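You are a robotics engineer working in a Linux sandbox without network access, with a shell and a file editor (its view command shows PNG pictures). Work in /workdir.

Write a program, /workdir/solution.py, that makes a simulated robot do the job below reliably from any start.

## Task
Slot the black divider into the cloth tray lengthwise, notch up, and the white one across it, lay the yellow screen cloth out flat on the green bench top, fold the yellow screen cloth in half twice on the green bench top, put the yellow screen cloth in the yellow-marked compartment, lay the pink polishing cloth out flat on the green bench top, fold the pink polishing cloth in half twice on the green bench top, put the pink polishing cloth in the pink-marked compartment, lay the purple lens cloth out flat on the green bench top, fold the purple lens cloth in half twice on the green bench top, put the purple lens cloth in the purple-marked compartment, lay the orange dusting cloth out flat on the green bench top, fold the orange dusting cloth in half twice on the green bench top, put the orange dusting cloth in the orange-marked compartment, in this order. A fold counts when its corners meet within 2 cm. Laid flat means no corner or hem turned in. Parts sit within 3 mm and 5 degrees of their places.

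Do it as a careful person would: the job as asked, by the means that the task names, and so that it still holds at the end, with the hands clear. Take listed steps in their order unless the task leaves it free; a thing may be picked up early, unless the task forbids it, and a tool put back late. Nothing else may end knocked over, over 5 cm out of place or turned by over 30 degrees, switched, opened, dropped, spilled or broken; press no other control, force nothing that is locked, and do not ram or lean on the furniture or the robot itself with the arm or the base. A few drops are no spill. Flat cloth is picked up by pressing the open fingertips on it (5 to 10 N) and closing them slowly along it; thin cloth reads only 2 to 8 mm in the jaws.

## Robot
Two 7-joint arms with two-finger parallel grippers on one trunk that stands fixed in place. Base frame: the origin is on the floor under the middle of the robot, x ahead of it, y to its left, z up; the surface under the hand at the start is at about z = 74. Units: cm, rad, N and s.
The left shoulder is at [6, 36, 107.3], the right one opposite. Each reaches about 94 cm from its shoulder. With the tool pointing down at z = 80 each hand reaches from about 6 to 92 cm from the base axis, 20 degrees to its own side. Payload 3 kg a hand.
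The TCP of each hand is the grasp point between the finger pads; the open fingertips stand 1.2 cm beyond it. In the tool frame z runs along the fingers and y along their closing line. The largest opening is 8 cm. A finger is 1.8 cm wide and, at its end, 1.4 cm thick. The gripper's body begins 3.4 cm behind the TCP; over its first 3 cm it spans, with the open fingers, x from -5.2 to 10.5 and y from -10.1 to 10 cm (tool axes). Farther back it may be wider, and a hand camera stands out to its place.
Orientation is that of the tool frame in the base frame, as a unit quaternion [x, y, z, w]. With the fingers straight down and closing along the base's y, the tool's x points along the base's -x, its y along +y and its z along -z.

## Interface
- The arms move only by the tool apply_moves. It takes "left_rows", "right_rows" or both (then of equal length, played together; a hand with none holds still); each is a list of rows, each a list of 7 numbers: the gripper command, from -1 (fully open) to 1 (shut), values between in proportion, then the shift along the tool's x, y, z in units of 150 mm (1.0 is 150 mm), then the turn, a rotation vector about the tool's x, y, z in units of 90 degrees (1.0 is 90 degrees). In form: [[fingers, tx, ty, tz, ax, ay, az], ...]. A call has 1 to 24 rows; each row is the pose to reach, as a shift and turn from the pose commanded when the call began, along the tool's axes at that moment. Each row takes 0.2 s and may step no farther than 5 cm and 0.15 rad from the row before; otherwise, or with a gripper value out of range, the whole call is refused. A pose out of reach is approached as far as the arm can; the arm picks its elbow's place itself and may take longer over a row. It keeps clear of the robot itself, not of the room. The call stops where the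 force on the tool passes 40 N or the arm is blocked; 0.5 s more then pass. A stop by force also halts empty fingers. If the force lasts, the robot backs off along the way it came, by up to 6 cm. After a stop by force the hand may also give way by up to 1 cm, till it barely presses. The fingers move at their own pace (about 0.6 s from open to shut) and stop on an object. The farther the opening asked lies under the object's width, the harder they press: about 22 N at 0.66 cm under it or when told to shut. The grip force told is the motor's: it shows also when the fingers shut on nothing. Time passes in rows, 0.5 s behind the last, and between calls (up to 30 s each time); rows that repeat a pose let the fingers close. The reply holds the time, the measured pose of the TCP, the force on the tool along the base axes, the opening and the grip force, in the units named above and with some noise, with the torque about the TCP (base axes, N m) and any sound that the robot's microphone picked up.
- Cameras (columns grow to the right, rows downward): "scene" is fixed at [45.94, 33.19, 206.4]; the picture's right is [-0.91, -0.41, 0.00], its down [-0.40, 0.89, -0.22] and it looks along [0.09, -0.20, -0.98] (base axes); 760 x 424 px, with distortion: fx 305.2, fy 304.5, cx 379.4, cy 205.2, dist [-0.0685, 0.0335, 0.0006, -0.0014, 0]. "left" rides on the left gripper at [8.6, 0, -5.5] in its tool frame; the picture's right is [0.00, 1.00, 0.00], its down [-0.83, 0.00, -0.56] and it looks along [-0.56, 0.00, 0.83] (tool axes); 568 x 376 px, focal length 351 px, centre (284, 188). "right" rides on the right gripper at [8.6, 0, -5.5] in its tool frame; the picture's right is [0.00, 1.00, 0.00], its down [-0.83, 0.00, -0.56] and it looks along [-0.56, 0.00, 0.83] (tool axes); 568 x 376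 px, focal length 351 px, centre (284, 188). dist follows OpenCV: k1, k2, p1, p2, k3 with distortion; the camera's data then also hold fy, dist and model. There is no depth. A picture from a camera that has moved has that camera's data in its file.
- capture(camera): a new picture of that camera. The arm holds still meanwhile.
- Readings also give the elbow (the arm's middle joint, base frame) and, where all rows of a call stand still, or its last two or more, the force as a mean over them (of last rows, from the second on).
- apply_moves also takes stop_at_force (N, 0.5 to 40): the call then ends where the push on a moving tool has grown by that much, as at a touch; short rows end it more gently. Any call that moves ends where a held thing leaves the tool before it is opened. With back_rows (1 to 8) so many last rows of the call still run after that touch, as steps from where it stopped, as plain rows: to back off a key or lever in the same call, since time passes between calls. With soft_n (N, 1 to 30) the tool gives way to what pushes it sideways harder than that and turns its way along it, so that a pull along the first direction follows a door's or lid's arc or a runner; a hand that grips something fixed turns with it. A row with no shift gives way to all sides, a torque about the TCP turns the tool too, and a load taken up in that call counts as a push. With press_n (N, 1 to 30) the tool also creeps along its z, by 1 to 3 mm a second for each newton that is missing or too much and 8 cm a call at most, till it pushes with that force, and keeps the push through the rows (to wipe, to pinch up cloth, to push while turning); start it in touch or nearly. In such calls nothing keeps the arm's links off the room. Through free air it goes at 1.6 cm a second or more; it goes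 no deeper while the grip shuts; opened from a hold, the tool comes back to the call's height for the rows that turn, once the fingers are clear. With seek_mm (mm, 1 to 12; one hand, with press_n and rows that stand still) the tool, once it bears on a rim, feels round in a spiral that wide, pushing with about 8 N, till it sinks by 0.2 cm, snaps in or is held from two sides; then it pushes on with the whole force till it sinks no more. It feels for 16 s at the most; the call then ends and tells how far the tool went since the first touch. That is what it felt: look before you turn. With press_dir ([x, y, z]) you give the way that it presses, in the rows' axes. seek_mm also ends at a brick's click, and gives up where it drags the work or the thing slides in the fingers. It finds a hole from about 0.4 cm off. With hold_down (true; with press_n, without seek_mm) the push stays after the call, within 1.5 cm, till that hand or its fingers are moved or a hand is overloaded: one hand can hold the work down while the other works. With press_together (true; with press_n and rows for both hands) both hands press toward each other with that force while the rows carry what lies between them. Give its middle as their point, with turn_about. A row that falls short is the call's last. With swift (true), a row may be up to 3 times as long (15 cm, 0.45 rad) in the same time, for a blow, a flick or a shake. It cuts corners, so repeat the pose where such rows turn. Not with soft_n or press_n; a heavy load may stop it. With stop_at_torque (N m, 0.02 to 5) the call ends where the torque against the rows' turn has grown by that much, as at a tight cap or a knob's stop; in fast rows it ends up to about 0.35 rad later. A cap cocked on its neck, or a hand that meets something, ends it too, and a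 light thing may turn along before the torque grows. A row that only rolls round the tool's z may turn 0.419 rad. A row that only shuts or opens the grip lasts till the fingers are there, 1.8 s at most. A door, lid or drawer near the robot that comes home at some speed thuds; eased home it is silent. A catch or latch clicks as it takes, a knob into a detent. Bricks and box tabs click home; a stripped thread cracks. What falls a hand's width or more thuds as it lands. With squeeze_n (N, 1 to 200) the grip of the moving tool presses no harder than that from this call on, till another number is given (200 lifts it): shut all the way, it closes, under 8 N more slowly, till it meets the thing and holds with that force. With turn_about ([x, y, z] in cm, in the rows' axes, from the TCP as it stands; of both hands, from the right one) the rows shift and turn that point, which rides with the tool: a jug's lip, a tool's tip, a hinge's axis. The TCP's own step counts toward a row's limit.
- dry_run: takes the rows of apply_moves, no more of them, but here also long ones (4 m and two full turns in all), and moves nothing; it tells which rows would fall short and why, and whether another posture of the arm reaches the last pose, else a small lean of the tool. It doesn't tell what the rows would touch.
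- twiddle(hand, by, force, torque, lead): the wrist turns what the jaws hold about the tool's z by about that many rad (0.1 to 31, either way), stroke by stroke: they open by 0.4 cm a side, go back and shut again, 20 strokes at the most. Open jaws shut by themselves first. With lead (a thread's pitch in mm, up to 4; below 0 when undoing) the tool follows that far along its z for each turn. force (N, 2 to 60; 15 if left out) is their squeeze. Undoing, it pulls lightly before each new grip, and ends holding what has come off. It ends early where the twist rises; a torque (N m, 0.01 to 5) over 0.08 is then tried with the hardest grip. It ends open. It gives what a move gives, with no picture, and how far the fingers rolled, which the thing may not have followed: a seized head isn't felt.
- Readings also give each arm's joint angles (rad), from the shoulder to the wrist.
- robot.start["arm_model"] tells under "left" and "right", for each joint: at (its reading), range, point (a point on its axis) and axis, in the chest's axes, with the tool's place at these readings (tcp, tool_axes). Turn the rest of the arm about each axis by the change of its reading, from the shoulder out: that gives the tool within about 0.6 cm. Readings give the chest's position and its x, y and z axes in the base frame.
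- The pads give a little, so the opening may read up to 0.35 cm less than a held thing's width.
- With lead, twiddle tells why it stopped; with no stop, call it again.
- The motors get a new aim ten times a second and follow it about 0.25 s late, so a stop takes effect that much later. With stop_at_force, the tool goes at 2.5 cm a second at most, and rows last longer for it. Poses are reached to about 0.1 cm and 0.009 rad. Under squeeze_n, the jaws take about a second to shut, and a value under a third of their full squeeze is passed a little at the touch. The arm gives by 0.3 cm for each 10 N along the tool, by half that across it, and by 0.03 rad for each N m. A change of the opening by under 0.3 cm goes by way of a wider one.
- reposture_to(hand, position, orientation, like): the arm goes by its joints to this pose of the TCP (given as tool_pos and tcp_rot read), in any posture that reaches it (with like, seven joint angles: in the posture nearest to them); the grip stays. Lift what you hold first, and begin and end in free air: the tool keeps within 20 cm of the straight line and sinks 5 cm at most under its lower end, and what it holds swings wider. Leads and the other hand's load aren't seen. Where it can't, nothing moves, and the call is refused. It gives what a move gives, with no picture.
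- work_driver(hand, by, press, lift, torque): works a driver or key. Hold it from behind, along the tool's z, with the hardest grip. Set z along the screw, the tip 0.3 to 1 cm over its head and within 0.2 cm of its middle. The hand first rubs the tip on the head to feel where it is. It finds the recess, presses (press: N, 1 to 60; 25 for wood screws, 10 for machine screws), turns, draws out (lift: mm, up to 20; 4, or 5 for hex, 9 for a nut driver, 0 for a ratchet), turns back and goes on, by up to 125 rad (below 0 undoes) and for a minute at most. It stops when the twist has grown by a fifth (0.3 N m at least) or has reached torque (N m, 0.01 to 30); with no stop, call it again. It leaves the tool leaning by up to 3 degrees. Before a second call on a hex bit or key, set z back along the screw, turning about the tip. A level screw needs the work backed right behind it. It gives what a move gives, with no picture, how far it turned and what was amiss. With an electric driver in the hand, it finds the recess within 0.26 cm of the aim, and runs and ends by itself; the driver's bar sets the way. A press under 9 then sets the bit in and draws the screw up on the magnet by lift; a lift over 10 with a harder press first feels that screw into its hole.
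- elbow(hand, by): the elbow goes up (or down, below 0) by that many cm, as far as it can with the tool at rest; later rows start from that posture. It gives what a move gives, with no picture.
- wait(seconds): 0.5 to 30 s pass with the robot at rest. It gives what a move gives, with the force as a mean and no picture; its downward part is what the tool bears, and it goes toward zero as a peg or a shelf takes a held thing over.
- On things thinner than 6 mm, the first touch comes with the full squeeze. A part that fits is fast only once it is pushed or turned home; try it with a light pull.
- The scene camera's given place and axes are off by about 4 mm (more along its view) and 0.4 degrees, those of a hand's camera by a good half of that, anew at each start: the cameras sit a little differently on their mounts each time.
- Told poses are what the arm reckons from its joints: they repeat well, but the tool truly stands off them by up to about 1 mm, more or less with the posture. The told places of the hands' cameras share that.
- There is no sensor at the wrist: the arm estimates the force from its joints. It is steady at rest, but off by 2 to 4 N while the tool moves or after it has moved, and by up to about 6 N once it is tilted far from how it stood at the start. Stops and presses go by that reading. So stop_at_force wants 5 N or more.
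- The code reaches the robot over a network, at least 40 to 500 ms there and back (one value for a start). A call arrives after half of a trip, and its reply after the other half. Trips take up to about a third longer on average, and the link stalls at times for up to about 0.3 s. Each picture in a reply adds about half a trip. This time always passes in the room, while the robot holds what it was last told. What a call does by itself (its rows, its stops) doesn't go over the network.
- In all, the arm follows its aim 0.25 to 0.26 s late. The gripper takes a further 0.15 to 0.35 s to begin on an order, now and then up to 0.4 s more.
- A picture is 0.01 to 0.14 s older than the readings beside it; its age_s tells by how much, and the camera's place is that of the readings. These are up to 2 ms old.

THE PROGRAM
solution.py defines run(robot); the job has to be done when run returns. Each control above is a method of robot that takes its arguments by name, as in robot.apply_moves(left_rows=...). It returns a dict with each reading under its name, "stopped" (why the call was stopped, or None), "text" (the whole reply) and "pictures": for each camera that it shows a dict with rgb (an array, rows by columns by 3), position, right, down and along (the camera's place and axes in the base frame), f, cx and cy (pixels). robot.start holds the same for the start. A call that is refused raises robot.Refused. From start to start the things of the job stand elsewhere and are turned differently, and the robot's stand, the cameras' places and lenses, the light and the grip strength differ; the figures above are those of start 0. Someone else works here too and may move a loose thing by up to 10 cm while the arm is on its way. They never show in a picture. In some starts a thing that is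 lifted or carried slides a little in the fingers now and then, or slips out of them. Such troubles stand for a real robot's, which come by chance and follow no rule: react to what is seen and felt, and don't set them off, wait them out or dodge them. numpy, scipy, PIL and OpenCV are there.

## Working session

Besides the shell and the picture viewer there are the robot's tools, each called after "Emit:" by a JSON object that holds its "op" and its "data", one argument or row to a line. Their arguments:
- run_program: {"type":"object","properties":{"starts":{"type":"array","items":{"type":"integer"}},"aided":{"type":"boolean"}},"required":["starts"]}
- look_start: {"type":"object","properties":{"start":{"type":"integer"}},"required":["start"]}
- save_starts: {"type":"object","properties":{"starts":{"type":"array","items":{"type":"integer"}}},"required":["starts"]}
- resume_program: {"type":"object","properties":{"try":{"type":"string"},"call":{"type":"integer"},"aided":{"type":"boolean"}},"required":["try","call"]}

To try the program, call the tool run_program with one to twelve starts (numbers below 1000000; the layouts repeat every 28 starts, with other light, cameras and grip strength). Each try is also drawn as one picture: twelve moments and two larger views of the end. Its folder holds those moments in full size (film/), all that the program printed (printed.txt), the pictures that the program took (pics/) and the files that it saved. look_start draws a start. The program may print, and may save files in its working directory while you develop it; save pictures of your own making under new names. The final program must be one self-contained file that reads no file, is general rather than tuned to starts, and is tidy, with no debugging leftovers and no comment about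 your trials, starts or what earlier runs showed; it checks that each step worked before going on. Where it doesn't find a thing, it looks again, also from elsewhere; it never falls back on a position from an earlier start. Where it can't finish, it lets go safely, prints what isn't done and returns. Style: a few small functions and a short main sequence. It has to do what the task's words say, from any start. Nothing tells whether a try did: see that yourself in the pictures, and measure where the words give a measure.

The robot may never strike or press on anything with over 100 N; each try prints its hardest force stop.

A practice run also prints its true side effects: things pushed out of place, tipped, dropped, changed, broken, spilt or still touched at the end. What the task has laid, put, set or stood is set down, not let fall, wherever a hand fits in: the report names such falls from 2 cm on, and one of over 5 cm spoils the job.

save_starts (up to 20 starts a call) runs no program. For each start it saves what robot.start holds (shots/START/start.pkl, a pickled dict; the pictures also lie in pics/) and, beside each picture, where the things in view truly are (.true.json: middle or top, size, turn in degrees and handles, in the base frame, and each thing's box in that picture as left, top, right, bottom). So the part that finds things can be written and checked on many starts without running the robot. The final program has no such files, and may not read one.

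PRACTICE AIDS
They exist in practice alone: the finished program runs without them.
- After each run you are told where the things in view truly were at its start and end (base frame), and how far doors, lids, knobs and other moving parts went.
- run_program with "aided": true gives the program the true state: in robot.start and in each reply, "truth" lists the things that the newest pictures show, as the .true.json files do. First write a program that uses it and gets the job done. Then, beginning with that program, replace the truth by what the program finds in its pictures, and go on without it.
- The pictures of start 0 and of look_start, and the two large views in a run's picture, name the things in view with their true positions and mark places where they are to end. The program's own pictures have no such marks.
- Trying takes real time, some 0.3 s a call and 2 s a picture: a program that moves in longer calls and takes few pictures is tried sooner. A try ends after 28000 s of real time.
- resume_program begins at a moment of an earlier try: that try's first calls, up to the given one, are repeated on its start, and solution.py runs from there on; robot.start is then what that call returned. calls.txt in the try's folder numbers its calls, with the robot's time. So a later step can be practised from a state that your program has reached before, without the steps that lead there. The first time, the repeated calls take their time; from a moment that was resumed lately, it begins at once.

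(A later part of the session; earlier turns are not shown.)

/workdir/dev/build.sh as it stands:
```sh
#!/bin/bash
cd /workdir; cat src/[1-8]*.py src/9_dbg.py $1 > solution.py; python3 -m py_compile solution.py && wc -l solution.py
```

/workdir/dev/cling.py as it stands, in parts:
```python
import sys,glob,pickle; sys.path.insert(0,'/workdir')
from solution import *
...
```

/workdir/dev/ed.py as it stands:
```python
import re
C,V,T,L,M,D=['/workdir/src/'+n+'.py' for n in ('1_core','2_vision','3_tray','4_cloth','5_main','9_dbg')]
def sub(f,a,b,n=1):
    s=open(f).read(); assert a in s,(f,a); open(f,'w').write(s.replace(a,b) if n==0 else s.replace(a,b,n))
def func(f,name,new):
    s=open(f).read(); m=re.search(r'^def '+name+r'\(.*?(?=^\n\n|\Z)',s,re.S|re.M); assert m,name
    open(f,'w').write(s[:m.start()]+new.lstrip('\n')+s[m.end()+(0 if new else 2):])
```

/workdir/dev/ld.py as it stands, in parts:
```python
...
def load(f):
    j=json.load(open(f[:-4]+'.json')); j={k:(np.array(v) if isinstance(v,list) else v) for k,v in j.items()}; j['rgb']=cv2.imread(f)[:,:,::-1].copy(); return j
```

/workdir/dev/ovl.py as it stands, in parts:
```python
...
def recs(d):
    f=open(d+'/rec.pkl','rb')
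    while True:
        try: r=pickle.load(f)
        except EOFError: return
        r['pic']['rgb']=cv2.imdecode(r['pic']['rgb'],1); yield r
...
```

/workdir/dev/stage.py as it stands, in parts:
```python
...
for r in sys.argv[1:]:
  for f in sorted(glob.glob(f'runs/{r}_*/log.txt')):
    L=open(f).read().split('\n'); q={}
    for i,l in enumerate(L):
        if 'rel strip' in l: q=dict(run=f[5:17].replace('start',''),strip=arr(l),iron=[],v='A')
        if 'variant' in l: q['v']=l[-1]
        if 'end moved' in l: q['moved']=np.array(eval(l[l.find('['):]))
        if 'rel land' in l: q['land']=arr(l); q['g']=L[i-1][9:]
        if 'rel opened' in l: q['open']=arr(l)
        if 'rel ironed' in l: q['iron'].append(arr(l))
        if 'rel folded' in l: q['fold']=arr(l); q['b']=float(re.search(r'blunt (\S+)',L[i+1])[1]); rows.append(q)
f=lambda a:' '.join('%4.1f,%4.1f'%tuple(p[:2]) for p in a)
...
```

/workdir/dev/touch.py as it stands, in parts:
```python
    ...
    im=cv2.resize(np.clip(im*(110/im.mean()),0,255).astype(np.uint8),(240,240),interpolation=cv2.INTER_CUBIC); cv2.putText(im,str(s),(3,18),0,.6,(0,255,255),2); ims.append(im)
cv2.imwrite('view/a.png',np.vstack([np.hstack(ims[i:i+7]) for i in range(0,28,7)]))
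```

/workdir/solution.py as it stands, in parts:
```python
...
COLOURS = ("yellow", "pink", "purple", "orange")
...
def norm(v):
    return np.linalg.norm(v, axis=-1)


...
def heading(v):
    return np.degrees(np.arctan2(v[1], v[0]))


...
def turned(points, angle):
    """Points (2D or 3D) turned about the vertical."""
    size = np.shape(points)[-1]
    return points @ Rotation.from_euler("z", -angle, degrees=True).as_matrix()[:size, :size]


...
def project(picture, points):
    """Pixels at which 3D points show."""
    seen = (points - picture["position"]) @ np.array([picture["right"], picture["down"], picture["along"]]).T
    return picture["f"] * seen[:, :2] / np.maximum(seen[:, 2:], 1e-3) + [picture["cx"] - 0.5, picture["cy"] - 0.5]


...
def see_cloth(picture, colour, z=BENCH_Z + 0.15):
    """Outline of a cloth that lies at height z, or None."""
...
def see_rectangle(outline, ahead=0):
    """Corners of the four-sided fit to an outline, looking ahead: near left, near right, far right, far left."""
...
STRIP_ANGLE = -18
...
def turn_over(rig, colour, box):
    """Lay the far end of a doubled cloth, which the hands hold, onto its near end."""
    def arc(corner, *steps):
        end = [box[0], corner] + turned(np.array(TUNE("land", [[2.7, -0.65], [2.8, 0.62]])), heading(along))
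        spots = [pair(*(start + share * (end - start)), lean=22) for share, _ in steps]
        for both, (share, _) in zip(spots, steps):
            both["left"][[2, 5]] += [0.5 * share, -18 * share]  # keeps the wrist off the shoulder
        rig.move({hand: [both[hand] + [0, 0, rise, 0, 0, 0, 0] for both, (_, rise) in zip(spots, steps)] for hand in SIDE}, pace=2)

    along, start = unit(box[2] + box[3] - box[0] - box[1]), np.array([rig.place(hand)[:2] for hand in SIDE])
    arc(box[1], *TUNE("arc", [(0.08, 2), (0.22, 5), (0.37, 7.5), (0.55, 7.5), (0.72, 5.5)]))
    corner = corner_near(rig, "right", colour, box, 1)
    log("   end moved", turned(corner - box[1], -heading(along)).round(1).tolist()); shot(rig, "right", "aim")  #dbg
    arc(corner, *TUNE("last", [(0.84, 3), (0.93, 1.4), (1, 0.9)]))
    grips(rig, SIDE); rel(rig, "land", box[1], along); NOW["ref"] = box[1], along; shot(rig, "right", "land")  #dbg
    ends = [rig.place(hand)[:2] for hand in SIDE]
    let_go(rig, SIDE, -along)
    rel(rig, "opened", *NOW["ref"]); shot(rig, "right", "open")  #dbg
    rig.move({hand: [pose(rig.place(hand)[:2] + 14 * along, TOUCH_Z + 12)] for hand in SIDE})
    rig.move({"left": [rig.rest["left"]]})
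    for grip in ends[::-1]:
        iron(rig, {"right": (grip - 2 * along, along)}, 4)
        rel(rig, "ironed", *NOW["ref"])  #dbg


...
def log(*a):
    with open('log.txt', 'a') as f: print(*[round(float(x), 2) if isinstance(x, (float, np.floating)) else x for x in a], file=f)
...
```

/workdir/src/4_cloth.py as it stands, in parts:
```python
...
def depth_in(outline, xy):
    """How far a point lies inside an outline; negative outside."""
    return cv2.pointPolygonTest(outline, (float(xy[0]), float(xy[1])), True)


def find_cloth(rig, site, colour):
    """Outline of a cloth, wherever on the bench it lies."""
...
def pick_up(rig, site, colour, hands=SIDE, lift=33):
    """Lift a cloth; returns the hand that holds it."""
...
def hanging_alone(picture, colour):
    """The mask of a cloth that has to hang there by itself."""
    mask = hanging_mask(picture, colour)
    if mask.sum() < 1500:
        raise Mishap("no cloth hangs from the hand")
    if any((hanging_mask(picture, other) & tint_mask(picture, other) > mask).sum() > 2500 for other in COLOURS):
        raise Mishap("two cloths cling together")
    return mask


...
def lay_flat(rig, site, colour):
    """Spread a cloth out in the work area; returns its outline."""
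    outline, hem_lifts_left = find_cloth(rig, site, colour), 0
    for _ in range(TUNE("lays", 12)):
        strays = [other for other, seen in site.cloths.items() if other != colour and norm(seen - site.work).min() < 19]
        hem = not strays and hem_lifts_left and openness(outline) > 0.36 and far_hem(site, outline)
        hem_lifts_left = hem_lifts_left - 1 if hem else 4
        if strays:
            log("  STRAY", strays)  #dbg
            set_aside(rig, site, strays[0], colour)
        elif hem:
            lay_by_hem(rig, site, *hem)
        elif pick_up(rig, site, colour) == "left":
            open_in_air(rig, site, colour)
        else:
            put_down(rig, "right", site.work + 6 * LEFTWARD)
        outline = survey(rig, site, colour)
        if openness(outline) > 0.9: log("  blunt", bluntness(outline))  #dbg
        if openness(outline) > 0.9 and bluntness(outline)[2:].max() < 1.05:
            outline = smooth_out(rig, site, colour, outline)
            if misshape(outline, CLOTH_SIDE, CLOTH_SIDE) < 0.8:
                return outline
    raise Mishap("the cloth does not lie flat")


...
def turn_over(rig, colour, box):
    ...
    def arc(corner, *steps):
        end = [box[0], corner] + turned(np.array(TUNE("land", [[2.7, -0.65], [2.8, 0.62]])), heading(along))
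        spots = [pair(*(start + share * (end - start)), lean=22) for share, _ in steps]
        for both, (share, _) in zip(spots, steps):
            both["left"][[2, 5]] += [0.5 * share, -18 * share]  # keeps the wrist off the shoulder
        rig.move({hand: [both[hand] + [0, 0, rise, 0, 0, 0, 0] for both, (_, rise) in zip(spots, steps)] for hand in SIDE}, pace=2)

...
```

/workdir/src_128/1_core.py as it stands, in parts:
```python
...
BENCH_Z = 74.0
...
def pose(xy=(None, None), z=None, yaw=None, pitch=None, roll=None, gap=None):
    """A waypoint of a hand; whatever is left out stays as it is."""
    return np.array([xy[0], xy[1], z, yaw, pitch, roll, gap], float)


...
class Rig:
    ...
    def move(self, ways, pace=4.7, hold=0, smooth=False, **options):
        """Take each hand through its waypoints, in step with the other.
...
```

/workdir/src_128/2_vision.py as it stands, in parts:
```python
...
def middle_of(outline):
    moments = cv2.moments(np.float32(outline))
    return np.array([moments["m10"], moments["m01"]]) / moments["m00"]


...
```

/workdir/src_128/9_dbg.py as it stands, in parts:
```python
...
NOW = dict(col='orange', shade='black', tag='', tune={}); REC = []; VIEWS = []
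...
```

```bash
cd /workdir; cat dev/m7.py; cat > dev/reg.py <<'E'
import sys,re,glob,pickle; sys.path.insert(0,'/workdir')
from solution import *
def arr(l): return np.array(eval(l[l.find('[['):l.rfind(']]')+2]))
rows=[]
for r in sys.argv[1:]:
  for f in sorted(glob.glob(f'runs/{r}_*/log.txt')):
    L=open(f).read().split('\n'); q={}; recs={}
    try:
        fh=open(f.replace('log.txt','rec.pkl'),'rb')
        while True: v=pickle.load(fh); recs[v['t']]=v
    except (EOFError,FileNotFoundError): pass
    for i,l in enumerate(L):
        if 'skew' in l: skew=float(l.split()[-1]); n=0
        if ' f1 t ' in l: t=float(l.split()[4]); n+=1
        if 'rel strip' in l:
            v=recs[t]; p=dict(v['pic'],rgb=cv2.imdecode(v['pic']['rgb'],1)); b=see_rectangle(see_cloth(p,v['col'],74.3),STRIP_ANGLE)
            b=turned(b-b[0],-heading(b[3]-b[0]))
            q=dict(run=f[5:17].replace('start',''),strip=arr(l),v='A',skew=skew,n=n,near=b[1,0],far=b[2,0]-b[3,0],wn=-b[1,1],wf=-b[2,1],r=int(r),pic=p,col=v['col'])
        if 'variant' in l: q['v']=l[-1]
        if 'beyond' in l and 'bey' not in q: q['bey']=float(l.split()[1])
        if 'end moved' in l: q['mv']=eval(l[l.find('['):])[0]
        if 'rel land' in l: q['land']=arr(l)
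        if 'rel folded' in l: q['fold']=arr(l); q['b']=float(re.search(r'blunt (\S+)',L[i+1])[1]); rows.append(q)
pickle.dump(rows,open('/tmp/rows.pkl','wb'))
R=[q for q in rows if abs(q['strip'][1,0]-q['strip'][0,0])<1.5]
d=np.array([1,-1])/2**.5
F=dict(sfar=[q['strip'][1,0]-q['strip'][0,0] for q in R],sfy=[q['strip'][1,1]-q['strip'][0,1] for q in R],snear=[q['strip'][2,0]-q['strip'][3,0] for q in R],sny=[q['strip'][2,1]-q['strip'][3,1] for q in R],
 **{k:[q[k] for q in R] for k in ('skew','near','far','wn','wf','mv','r')},
 l0y=[q['land'][0,1]-q['land'][3,1] for q in R],l1y=[q['land'][1,1]-q['land'][3,1] for q in R],l1x=[q['land'][1,0]-q['land'][3,0] for q in R],
 **{'e%d'%k:[(q['fold'][k,:2]-q['fold'][3,:2])@d for q in R] for k in range(3)})
X=np.array(list(F.values())); print(len(R)); print('      ',*['%6s'%k for k in F])
for k,row,x in zip(F,np.corrcoef(X),X): print('%6s'%k,*['%6.2f'%v for v in row],'  mean %.2f sd %.2f'%(x.mean(),x.std()))
E
python3 dev/reg.py 127 128
```

```text
LIMIT = 1250
_lay = lay_flat
def lay_flat(rig, site, colour):
    if rig.state['t'] > LIMIT - 300: raise Exception('time')
    return _lay(rig, site, colour)
_sv = survey
def survey(rig, *a):
    if rig.state['t'] > LIMIT - 160: raise Exception('time')
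    return _sv(rig, *a)
_do = do_cloth
def do_cloth(rig, site, colour):
    skip = [0, 1, 2, 2, 3][int(np.sum(rig.robot.start['pictures']['left']['rgb'][:20, :20], dtype=int)) % 5]
    if COLOURS.index(colour) >= skip: return _do(rig, site, colour)
    NOW.update(col=colour); find_cloth(rig, site, colour); hand = pick_up(rig, site, colour); place = site.marks[colour] + [1.5, -1]
    rig.move({hand: [pose(place, yaw=-60), pose(z=BENCH_Z + 8)]}, pace=4)
    rig.move({hand: [pose(gap=8), pose(), pose(), pose(z=BENCH_Z + 28)]}); log('SKIP', colour)
40
         sfar    sfy  snear    sny   skew   near    far     wn     wf     mv      r    l0y    l1y    l1x     e0     e1     e2
  sfar   1.00  -0.13   0.89  -0.37  -0.50   0.19  -0.30  -0.04  -0.33  -0.33  -0.43   0.25   0.20  -0.02  -0.36  -0.35   0.42   mean 0.02 sd 0.46
   sfy  -0.13   1.00  -0.21  -0.17  -0.08  -0.00  -0.11   0.11   0.39  -0.17  -0.21  -0.60  -0.04  -0.03   0.20  -0.04   0.09   mean 0.03 sd 0.28
 snear   0.89  -0.21   1.00  -0.19  -0.49   0.08  -0.35  -0.01  -0.31  -0.19  -0.34   0.35   0.23   0.02  -0.38  -0.32   0.38   mean 0.01 sd 0.34
   sny  -0.37  -0.17  -0.19   1.00   0.20  -0.17   0.12  -0.16   0.24   0.20   0.39   0.00  -0.01   0.06   0.21   0.26  -0.17   mean -0.10 sd 0.22
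  skew  -0.50  -0.08  -0.49   0.20   1.00  -0.22   0.27   0.02   0.29   0.31   0.24  -0.05  -0.10  -0.26  -0.20  -0.07  -0.32   mean 0.71 sd 0.40
  near   0.19  -0.00   0.08  -0.17  -0.22   1.00  -0.28   0.23   0.03  -0.53   0.05   0.05   0.10  -0.08  -0.02  -0.14   0.17   mean -0.30 sd 0.16
   far  -0.30  -0.11  -0.35   0.12   0.27  -0.28   1.00   0.01  -0.08   0.47   0.21   0.06  -0.09   0.19   0.02   0.10  -0.09   mean 0.21 sd 0.29
    wn  -0.04   0.11  -0.01  -0.16   0.02   0.23   0.01   1.00   0.49   0.05   0.02   0.04  -0.12  -0.23  -0.07  -0.11   0.06   mean 12.60 sd 0.15
    wf  -0.33   0.39  -0.31   0.24   0.29   0.03  -0.08   0.49   1.00   0.09   0.07  -0.35  -0.34  -0.20   0.19   0.20  -0.14   mean 12.33 sd 0.15
    mv  -0.33  -0.17  -0.19   0.20   0.31  -0.53   0.47   0.05   0.09   1.00   0.28   0.28  -0.14   0.13  -0.21  -0.08  -0.07   mean 0.67 sd 0.46
     r  -0.43  -0.21  -0.34   0.39   0.24   0.05   0.21   0.02   0.07   0.28   1.00  -0.13  -0.14   0.50   0.33   0.33  -0.25   mean 127.62 sd 0.48
   l0y   0.25  -0.60   0.35   0.00  -0.05   0.05   0.06   0.04  -0.35   0.28  -0.13   1.00   0.32  -0.24  -0.57  -0.32   0.17   mean 0.39 sd 0.43
   l1y   0.20  -0.04   0.23  -0.01  -0.10   0.10  -0.09  -0.12  -0.34  -0.14  -0.14   0.32   1.00   0.03  -0.39  -0.41   0.28   mean -0.04 sd 0.28
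   l1x  -0.02  -0.03   0.02   0.06  -0.26  -0.08   0.19  -0.23  -0.20   0.13   0.50  -0.24   0.03   1.00   0.46   0.40   0.24   mean 3.15 sd 0.36
    e0  -0.36   0.20  -0.38   0.21  -0.20  -0.02   0.02  -0.07   0.19  -0.21   0.33  -0.57  -0.39   0.46   1.00   0.84  -0.24   mean 0.15 sd 1.06
    e1  -0.35  -0.04  -0.32   0.26  -0.07  -0.14   0.10  -0.11   0.20  -0.08   0.33  -0.32  -0.41   0.40   0.84   1.00  -0.28   mean -0.27 sd 1.15
    e2   0.42   0.09   0.38  -0.17  -0.32   0.17  -0.09   0.06  -0.14  -0.07  -0.25   0.17   0.28   0.24  -0.24  -0.28   1.00   mean -0.26 sd 0.71
```

```bash
cd /workdir; sed -i 's/.sum() > 2500 for other in COLOURS)/.sum() > 1500 for other in COLOURS if other != colour)/' src/4_cloth.py
python3 - <<'E'
exec(open('/workdir/dev/ed.py').read())
sub(L,'''strays = [other for other, seen in site.cloths.items() if other != colour and norm(seen - site.work).min() < 19]''','''strays = [later for later in COLOURS[COLOURS.index(colour) + 1:]
                  if later in site.cloths and depth_in(site.cloths[later], site.work) > -19]''')
E
bash dev/build.sh
cat > dev/f2m.py <<'E'
import sys,re,glob,pickle; sys.path.insert(0,'/workdir')
from solution import *
def arr(l): return np.array(eval(l[l.find('[['):l.rfind(']]')+2]))
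def pic(v): return dict(v['pic'],rgb=cv2.imdecode(v['pic']['rgb'],1))
out=[]
for r in sys.argv[1:]:
  for f in sorted(glob.glob(f'runs/{r}_*/log.txt')):
    L=open(f).read().split('\n'); recs={}; var='A'
    try:
        fh=open(f.replace('log.txt','rec.pkl'),'rb')
        while True: v=pickle.load(fh); recs[v['t']]=v
    except (EOFError,FileNotFoundError): pass
    for i,l in enumerate(L):
        if ' f1 t ' in l: t1=float(l.split()[4])
        if ' f2 t ' in l: t2=float(l.split()[4])
        if 'variant' in l: var=l[-1]
        if 'rel folded' in l and (var=='A' or r!='128'):
            c=arr(l); b=see_rectangle(see_cloth(pic(recs[t1]),recs[t1]['col'],74.3),STRIP_ANGLE); h=heading(b[2]+b[3]-b[0]-b[1])
            S=.075; g=np.mgrid[15.5:-2.5:-S,15.5:-2.5:-S]; n=g.shape[1]; P=b[1]+turned(g.reshape(2,-1).T,h); p=pic(recs[t2])
            im=cv2.remap(p['rgb'],np.float32(project(p,np.c_[P,np.full(len(P),74.4)])).reshape(n,n,2),None,cv2.INTER_CUBIC)[...,::-1]
            im=np.clip(im*(225/np.percentile(im.max(2),98)),0,255).astype(np.uint8).copy(); px=lambda q:tuple(int(x) for x in ((15.5-q[:2])/S)[::-1])
            bb=turned(b-b[1],-h)
            for k in (0,1): cv2.drawMarker(im,px(bb[k]),(255,255,255),0,7)
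            for q,col in zip(c,[(0,0,255),(0,255,255),(255,255,0),(255,0,0)]): cv2.circle(im,px(q),2,col,-1)
            e=(c[:2,:2].mean(0)-c[3,:2])@[.707,-.707]; cv2.putText(im,'%s %s e%.1f b%s'%(f[5:17].replace('start',''),var,e,re.search(r'blunt (\S+)',L[i+1])[1]),(2,12),0,.42,(255,255,255),1); out.append((var,e,im))
out=[o[2] for o in sorted(out,key=lambda o:o[:2])]
while len(out)%7: out.append(out[0]*0)
cv2.imwrite('view/a.png',np.vstack([np.hstack(out[i:i+7]) for i in range(0,len(out),7)]))
E
python3 dev/f2m.py 127 128
```

```text
1527 solution.py
```

View /workdir/view/a.png

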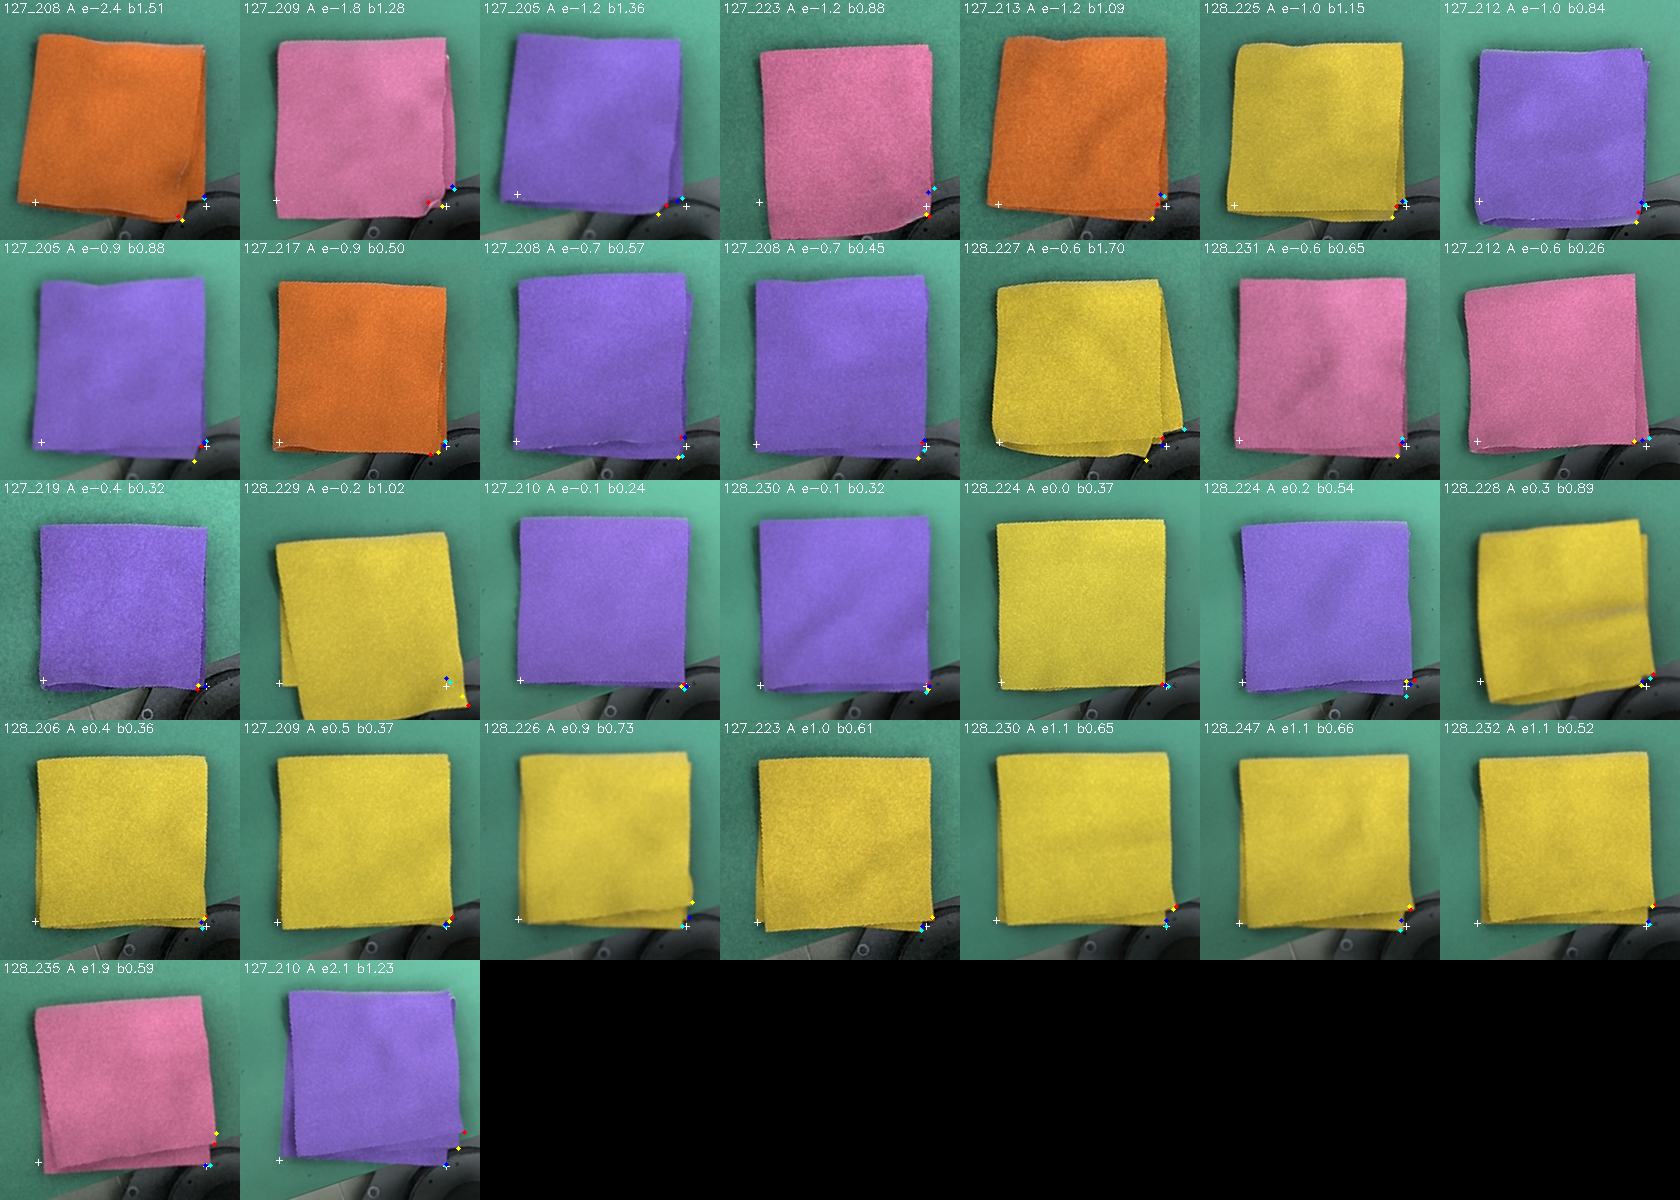

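```bash
cd /workdir; cat > dev/par.py <<'E'
import sys,re,glob,pickle,numpy as np
def arr(l): return np.array(eval(l[l.find('[['):l.rfind(']]')+2]))
out=[]
for r in sys.argv[1:]:
  for f in sorted(glob.glob(f'runs/{r}_*/log.txt')):
    L=open(f).read().split('\n'); recs={}; var='A'
    try:
        fh=open(f.replace('log.txt','rec.pkl'),'rb')
        while True: v=pickle.load(fh); recs[v['t']]=v
    except (EOFError,FileNotFoundError): pass
    for i,l in enumerate(L):
        if ' f1 t ' in l: t1=float(l.split()[4])
        if 'variant' in l: var=l[-1]
        if 'rel strip' in l: s=arr(l)
        if 'rel land' in l: la=arr(l); g=L[i-1]
        if 'rel opened' in l: o=arr(l)
        if 'rel folded' in l:
            c=arr(l); t=np.array(recs[t1]['truth']['own_corners']); k=np.argsort(-t[:,0]); far=sorted(k[:2],key=lambda i:t[i,2])
            e=(c[:2,:2].mean(0)-c[3,:2])@[.707,-.707]
            out.append((recs[t1]['col'],r+var,round(e,1),f[14:17],'top',[int(x) for x in far],'shear %.1f'%(s[1,0]-s[0,0]),'z',la[:,2].tolist(),o[:2,2].tolist(),g[8:]))
for o in sorted(out): print(*o)
E
python3 dev/par.py 126 127 128; python3 -c "
import json
for t in json.load(open('shots/0/pics/000_scene.true.json')):
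    if 'cloth' in t['name']: print(t)"; grep -o 'TUNE("land".*' runs/126_start191/solution.py
```

```text
orange 127A -2.4 208 top [3, 0] shear 0.2 z [1.7, 1.9, 0.6, 0.1] [1.6, 0.5]  0.26 7.1 [-10.1   1.8   4.8] 0.26 20.7 [ 0.5 -0.1  0.2]
orange 127A -1.2 213 top [3, 2] shear 0.3 z [1.5, 1.5, 0.6, 0.4] [0.9, 0.2]  0.19 44.5 [-9.9  1.8  5. ] 0.22 43.9 [ 0.4 -0.1  0.7]
orange 127A -0.9 217 top [3, 0] shear 0.9 z [2.1, 2.2, 0.7, -0.1] [0.6, 0.7]  0.22 9.5 [-9.8  1.5  4.4] 0.26 25.5 [-0.  -0.   0.2]
pink 126A -0.7 199 top [1, 2] shear 0.0 z [1.6, 1.5, 1.1, 0.1] [2.0, 1.1]  0.22 42.1 [-10.1   1.7   4.9] 0.22 42.0 [ 0.4 -0.1  0.5]
pink 127A -1.8 209 top [1, 2] shear 1.7 z [1.2, 2.3, 0.7, 0.4] [1.5, 0.5]  0.27 37.4 [-8.5  1.6  4.8] 0.25 40.2 [ 0.9  0.  -0.3]
pink 127A -1.2 223 top [2, 3] shear -0.1 z [0.4, 3.1, 0.6, 0.1] [2.2, -2.9]  0.29 30.0 [-9.3  2.1  5.9] 0.26 26.8 [ 0.7  0.1 -1.2]
pink 127A -0.6 212 top [1, 0] shear 0.2 z [2.1, 2.0, 0.6, 0.1] [0.6, 0.5]  0.2 16.0 [-10.1   1.4   4.4] 0.24 26.6 [ 0.1 -0.   0.1]
pink 128A -0.6 231 top [1, 2] shear 0.5 z [1.4, 1.6, 1.0, 0.1] [1.5, 0.8]  0.26 23.1 [-10.1   1.6   5.1] 0.22 37.1 [0.6 0.  0.4]
pink 128A 1.9 235 top [1, 0] shear 0.6 z [1.9, 1.9, 0.3, 0.1] [0.7, 0.6]  0.25 22.4 [-10.    1.5   4.6] 0.25 22.1 [ 0.1 -0.1  0.4]
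pink 128B -1.9 232 top [1, 2] shear 0.4 z [2.2, 2.4, 0.4, 0.1] [0.6, 0.5]  0.22 30.6 [-10.5   1.6   4.4] 0.32 9.7 [-0.1 -0.1  0.2]
pink 128B 0.4 224 top [2, 1] shear -0.3 z [1.2, 1.8, 0.2, 0.0] [0.6, 0.8]  0.24 12.7 [-9.7  1.8  5.1] 0.28 34.0 [ 0.9 -0.1  0.2]
pink 128B 1.0 230 top [2, 3] shear -0.3 z [1.4, 0.8, 0.8, 0.1] [1.4, 0.6]  0.18 22.1 [-10.7   1.7   5.3] 0.25 32.2 [ 0.7 -0.   0.6]
purple 127A -1.2 205 top [1, 0] shear 0.7 z [1.7, 2.3, 0.5, 0.1] [1.1, 0.1]  0.21 23.3 [-10.2   1.4   4.3] 0.28 11.3 [ 0.1  0.1 -0. ]
purple 127A -1.0 212 top [1, 0] shear 0.6 z [1.9, 2.2, 0.5, 0.1] [0.3, -0.9]  0.2 16.4 [-9.9  1.6  4.5] 0.24 26.2 [ 0.2 -0.   0.3]
purple 127A -0.9 205 top [3, 2] shear 0.4 z [1.8, 1.7, 0.8, 0.1] [0.8, -0.1]  0.25 23.4 [-10.    1.4   4.7] 0.25 23.3 [0.3 0.1 0.3]
purple 127A -0.7 208 top [0, 3] shear -0.1 z [1.5, 2.0, 0.1, 0.1] [1.0, 0.3]  0.22 14.1 [-10.1   1.7   5. ] 0.26 20.9 [0.6 0.  0.2]
purple 127A -0.7 208 top [2, 1] shear -0.2 z [1.8, 2.1, 0.4, 0.1] [0.6, 0.3]  0.26 11.3 [-10.5   1.6   4.8] 0.26 20.0 [ 0.4 -0.1  0.2]
purple 127A -0.4 219 top [3, 0] shear 0.3 z [1.9, 2.2, 0.8, -0.1] [1.2, 1.2]  0.18 30.5 [-9.5  1.5  4.3] 0.22 40.8 [ 0.  -0.   0.4]
purple 127A -0.1 210 top [0, 3] shear 0.1 z [1.3, 1.9, 0.3, 0.1] [1.4, 0.4]  0.19 35.3 [-10.1   1.8   5.3] 0.25 35.2 [0.5 0.  0.1]
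purple 127A 2.1 210 top [2, 1] shear 0.3 z [0.4, 1.5, 1.2, 0.1] [1.2, 0.9]  0.22 35.0 [-9.7  3.2  5.6] 0.19 34.4 [1.3 0.  0.4]
purple 128A -0.1 230 top [1, 0] shear 0.6 z [2.2, 2.5, 1.4, 0.1] [0.7, 0.7]  0.25 6.2 [-10.4   1.5   4.4] 0.25 32.9 [ 0.2 -0.1  0. ]
purple 128A 0.2 224 top [0, 3] shear -0.5 z [1.5, 2.1, 0.3, 0.1] [0.9, 0.6]  0.24 30.8 [-10.8   1.6   4.6] 0.3 33.5 [ 0.8  0.  -0. ]
purple 128B 0.5 235 top [0, 3] shear 0.1 z [1.8, 1.9, 0.7, 0.2] [1.1, 0.3]  0.25 13.9 [-9.1 -2.4  6.8] 0.28 22.0 [0.6 0.  0.1]
yellow 126A -1.0 200 top [1, 2] shear 0.5 z [1.8, 1.7, 0.6, 0.4] [1.0, 1.0]  0.24 30.0 [-10.1   1.7   4.7] 0.24 29.6 [ 0.3 -0.   0.3]
yellow 126A -0.9 194 top [0, 1] shear -1.1 z [1.4, 1.8, 0.1, 0.0] [0.4, -0.3]  0.34 13.2 [-10.9   1.6   5. ] 0.25 33.3 [0.9 0.1 0.1]
yellow 126A -0.9 199 top [0, 1] shear -0.3 z [1.6, 1.7, 0.2, 0.0] [0.9, 0.1]  0.22 41.4 [-10.2   1.6   5.1] 0.22 40.8 [ 0.7 -0.   0.5]
yellow 126A -0.8 192 top [1, 0] shear 2.2 z [0.9, 2.1, 0.3, 0.1] [1.3, 0.6]  0.26 32.4 [-8.6  1.8  5.1] 0.24 32.2 [ 0.5  0.1 -0.1]
yellow 126A -0.7 196 top [1, 0] shear 2.0 z [0.8, 1.9, -0.8, 0.1] [1.4, 0.7]  0.27 10.0 [-8.6  1.7  5.2] 0.25 21.1 [ 0.9  0.  -0.1]
yellow 126A -0.5 193 top [1, 2] shear 0.1 z [2.1, 2.0, 1.0, 0.1] [1.5, 1.1]  0.25 13.9 [-10.2   1.4   4.5] 0.23 30.4 [ 0.1 -0.1 -0. ]
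yellow 126A -0.5 197 top [1, 0] shear 0.6 z [1.9, 2.1, 0.3, 0.2] [1.2, 1.1]  0.26 22.4 [-10.7   1.4   4.7] 0.31 3.2 [ 0.5  0.1 -0.1]
yellow 126A -0.4 192 top [0, 3] shear 0.2 z [1.6, 2.3, 1.2, 0.1] [0.9, 1.0]  0.22 12.7 [-9.2 -1.9  6.1] 0.26 25.6 [ 0.4  0.1 -0.4]
yellow 126A 0.2 191 top [2, 3] shear -0.5 z [2.0, 2.0, 0.4, -0.2] [0.8, 0.6]  0.27 12.5 [-10.8   1.6   4.9] 0.27 28.6 [ 0.5 -0.1 -0.1]
yellow 126A 0.4 197 top [2, 3] shear -0.2 z [1.3, 2.5, 1.2, 0.3] [2.0, 1.3]  0.29 8.7 [-7.4  1.   5.5] 0.26 27.2 [ 0.2  0.1 -0.4]
yellow 126A 1.1 196 top [0, 1] shear -0.5 z [1.5, 1.6, 0.0, 0.0] [0.8, 0.7]  0.17 9.8 [-8.8  2.1  6.1] 0.25 15.4 [ 0.6 -0.   0.5]
yellow 127A 0.5 209 top [1, 0] shear 0.2 z [1.3, 1.9, 0.3, 0.1] [1.0, 0.6]  0.21 33.6 [-10.6   1.9   5.4] 0.34 40.3 [1.3 0.1 0.2]
yellow 127A 1.0 223 top [1, 0] shear 0.3 z [1.4, 1.8, 0.3, 0.1] [0.9, 0.6]  0.23 22.9 [-10.6   1.9   5.2] 0.29 35.0 [ 1.  -0.1  0.7]
yellow 128A -1.0 225 top [1, 2] shear 0.2 z [1.3, 1.4, 0.3, 0.1] [1.1, 0.5]  0.24 20.7 [-10.5   1.7   5.4] 0.24 24.2 [ 0.4 -0.   0.7]
yellow 128A -0.6 227 top [2, 1] shear 0.2 z [1.4, 3.8, 0.1, 0.1] [0.8, 0.1]  0.39 17.3 [-10.9   1.    2.8] 0.32 24.9 [0.6 0.1 0.8]
yellow 128A -0.2 229 top [1, 2] shear 0.5 z [1.9, 2.1, 1.0, 0.0] [1.6, 2.8]  0.19 40.9 [-9.8  1.5  4.4] 0.22 40.9 [ 0.  -0.1  0.4]
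yellow 128A 0.0 224 top [0, 1] shear 0.0 z [2.0, 2.1, 0.3, 0.1] [0.6, 0.4]  0.32 8.5 [-9.6  1.4  4.5] 0.22 33.7 [ 0.4  0.  -0.2]
yellow 128A 0.3 228 top [0, 1] shear -0.7 z [1.6, 2.3, 0.3, 0.1] [1.0, 0.4]  0.28 22.9 [-10.5   1.4   4.3] 0.28 9.9 [ 0.1  0.  -0.2]
yellow 128A 0.4 206 top [0, 1] shear -0.3 z [1.4, 2.0, 0.1, 0.0] [1.2, 0.9]  0.2 16.1 [-10.1   1.6   5.1] 0.24 34.4 [ 0.4  0.  -0.1]
yellow 128A 0.9 226 top [2, 3] shear -1.1 z [1.5, 2.2, 0.5, 0.1] [0.7, 0.2]  0.25 35.0 [-10.6   1.4   4.6] 0.53 14.3 [0.5 0.1 0.1]
yellow 128A 1.1 230 top [0, 1] shear -0.7 z [1.8, 2.4, 0.2, 0.1] [1.1, 0.2]  0.22 27.5 [-10.7   1.7   4.9] 0.29 30.0 [ 0.6  0.  -0.3]
yellow 128A 1.1 232 top [0, 1] shear 0.1 z [1.4, 2.0, 0.5, -0.1] [1.0, 0.6]  0.22 25.2 [-10.7   1.5   4.8] 0.32 29.4 [0.5 0.1 0.1]
yellow 128A 1.1 247 top [0, 1] shear -0.4 z [1.2, 1.7, 0.5, -0.7] [0.6, 0.6]  0.23 10.4 [-10.3   1.5   4.9] 0.23 27.9 [0.2 0.  0.4]
yellow 128B -2.2 229 top [3, 0] shear 0.2 z [1.3, 3.4, 0.5, 0.1] [1.7, -1.4]  0.26 35.3 [-9.   1.8  4.8] 0.26 41.4 [ 0.4  0.1 -1.2]
yellow 128B -1.7 229 top [3, 0] shear 2.1 z [1.3, 2.9, 0.3, 0.1] [2.9, 1.0]  0.26 31.6 [-8.5  1.8  4.5] 0.26 41.1 [ 0.5  0.  -0.6]
yellow 128B -0.2 231 top [2, 1] shear -0.1 z [1.2, 3.1, 0.3, 0.1] [0.7, 0.4]  0.22 18.9 [-10.3   1.7   5.4] 0.22 36.6 [-0.  0. -1.]
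yellow 128B -0.1 235 top [0, 1] shear -2.1 z [2.5, 1.2, 0.4, 0.1] [0.5, 1.4]  0.28 22.2 [-8.7  1.7  4.8] 0.3 22.3 [ 0.3 -0.  -0.2]
yellow 128B 0.2 226 top [0, 1] shear -0.4 z [1.0, 3.3, 0.3, 0.0] [0.8, 0.4]  0.21 16.1 [-10.3   1.9   5.6] 0.25 35.6 [ 0.6 -0.   1.1]
yellow 128B 0.3 225 top [0, 3] shear -1.1 z [0.7, 2.1, 1.0, 0.1] [2.0, 0.4]  0.45 19.2 [-9.7 -1.5  6.5] 0.38 24.2 [ 1.   0.1 -0.2]
yellow 128B 0.5 227 top [0, 1] shear -0.2 z [1.6, 1.7, 0.0, 0.1] [1.1, 0.2]  0.26 19.7 [-10.7   1.5   5.2] 0.26 22.5 [0.8 0.  0.4]
yellow 128B 0.5 228 top [0, 3] shear -0.4 z [1.3, 1.9, 0.2, 0.5] [1.0, 0.8]  0.17 32.3 [-8.6 -2.3  7.3] 0.24 43.8 [0.4 0.1 0.2]
yellow 128B 2.0 247 top [0, 1] shear -0.2 z [1.3, 1.8, 0.3, 0.0] [0.7, 0.5]  0.2 10.0 [-9.7  1.7  5.1] 0.23 23.9 [ 0.4 -0.1  0.2]
TUNE("land", [[2.3, -0.6], [2.1, 0.8]])), heading(along))Traceback (most recent call last):
  File "<string>", line 4, in <module>
    if 'cloth' in t['name']: print(t)
                  ~^^^^^^^^
TypeError: string indices must be integers, not 'str'
```

```bash
cd /workdir; python3 - <<'E'
exec(open('/workdir/dev/ed.py').read())
sub(L,'[[2.7, -0.65], [2.8, 0.62]]','[[2.77, -0.65], [2.87, 0.63]]')
E
cat > dev/m9.py <<'E'
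NOW['tune'].update(first=2, steps=5)
_hs = hanging_shape
def hanging_shape(rig, *a):
    _hs(rig, *a); raise Exception('alone')
_do = do_cloth
def do_cloth(rig, site, colour):
    if rig.state['t'] > 330: raise Exception('time')
    if colour != 'yellow': return _do(rig, site, colour)
    NOW.update(col=colour); find_cloth(rig, site, colour); log({c: middle_of(o) for c, o in site.cloths.items()}); hand = pick_up(rig, site, colour); place = site.marks[colour] + [1.5, -1]
    rig.move({hand: [pose(place, yaw=-60), pose(z=BENCH_Z + 8)]}, pace=4)
    rig.move({hand: [pose(gap=8), pose(), pose(), pose(z=BENCH_Z + 28)]}); log('SKIP', colour)
E
bash dev/build.sh dev/m9.py
```

```text
1538 solution.py
```

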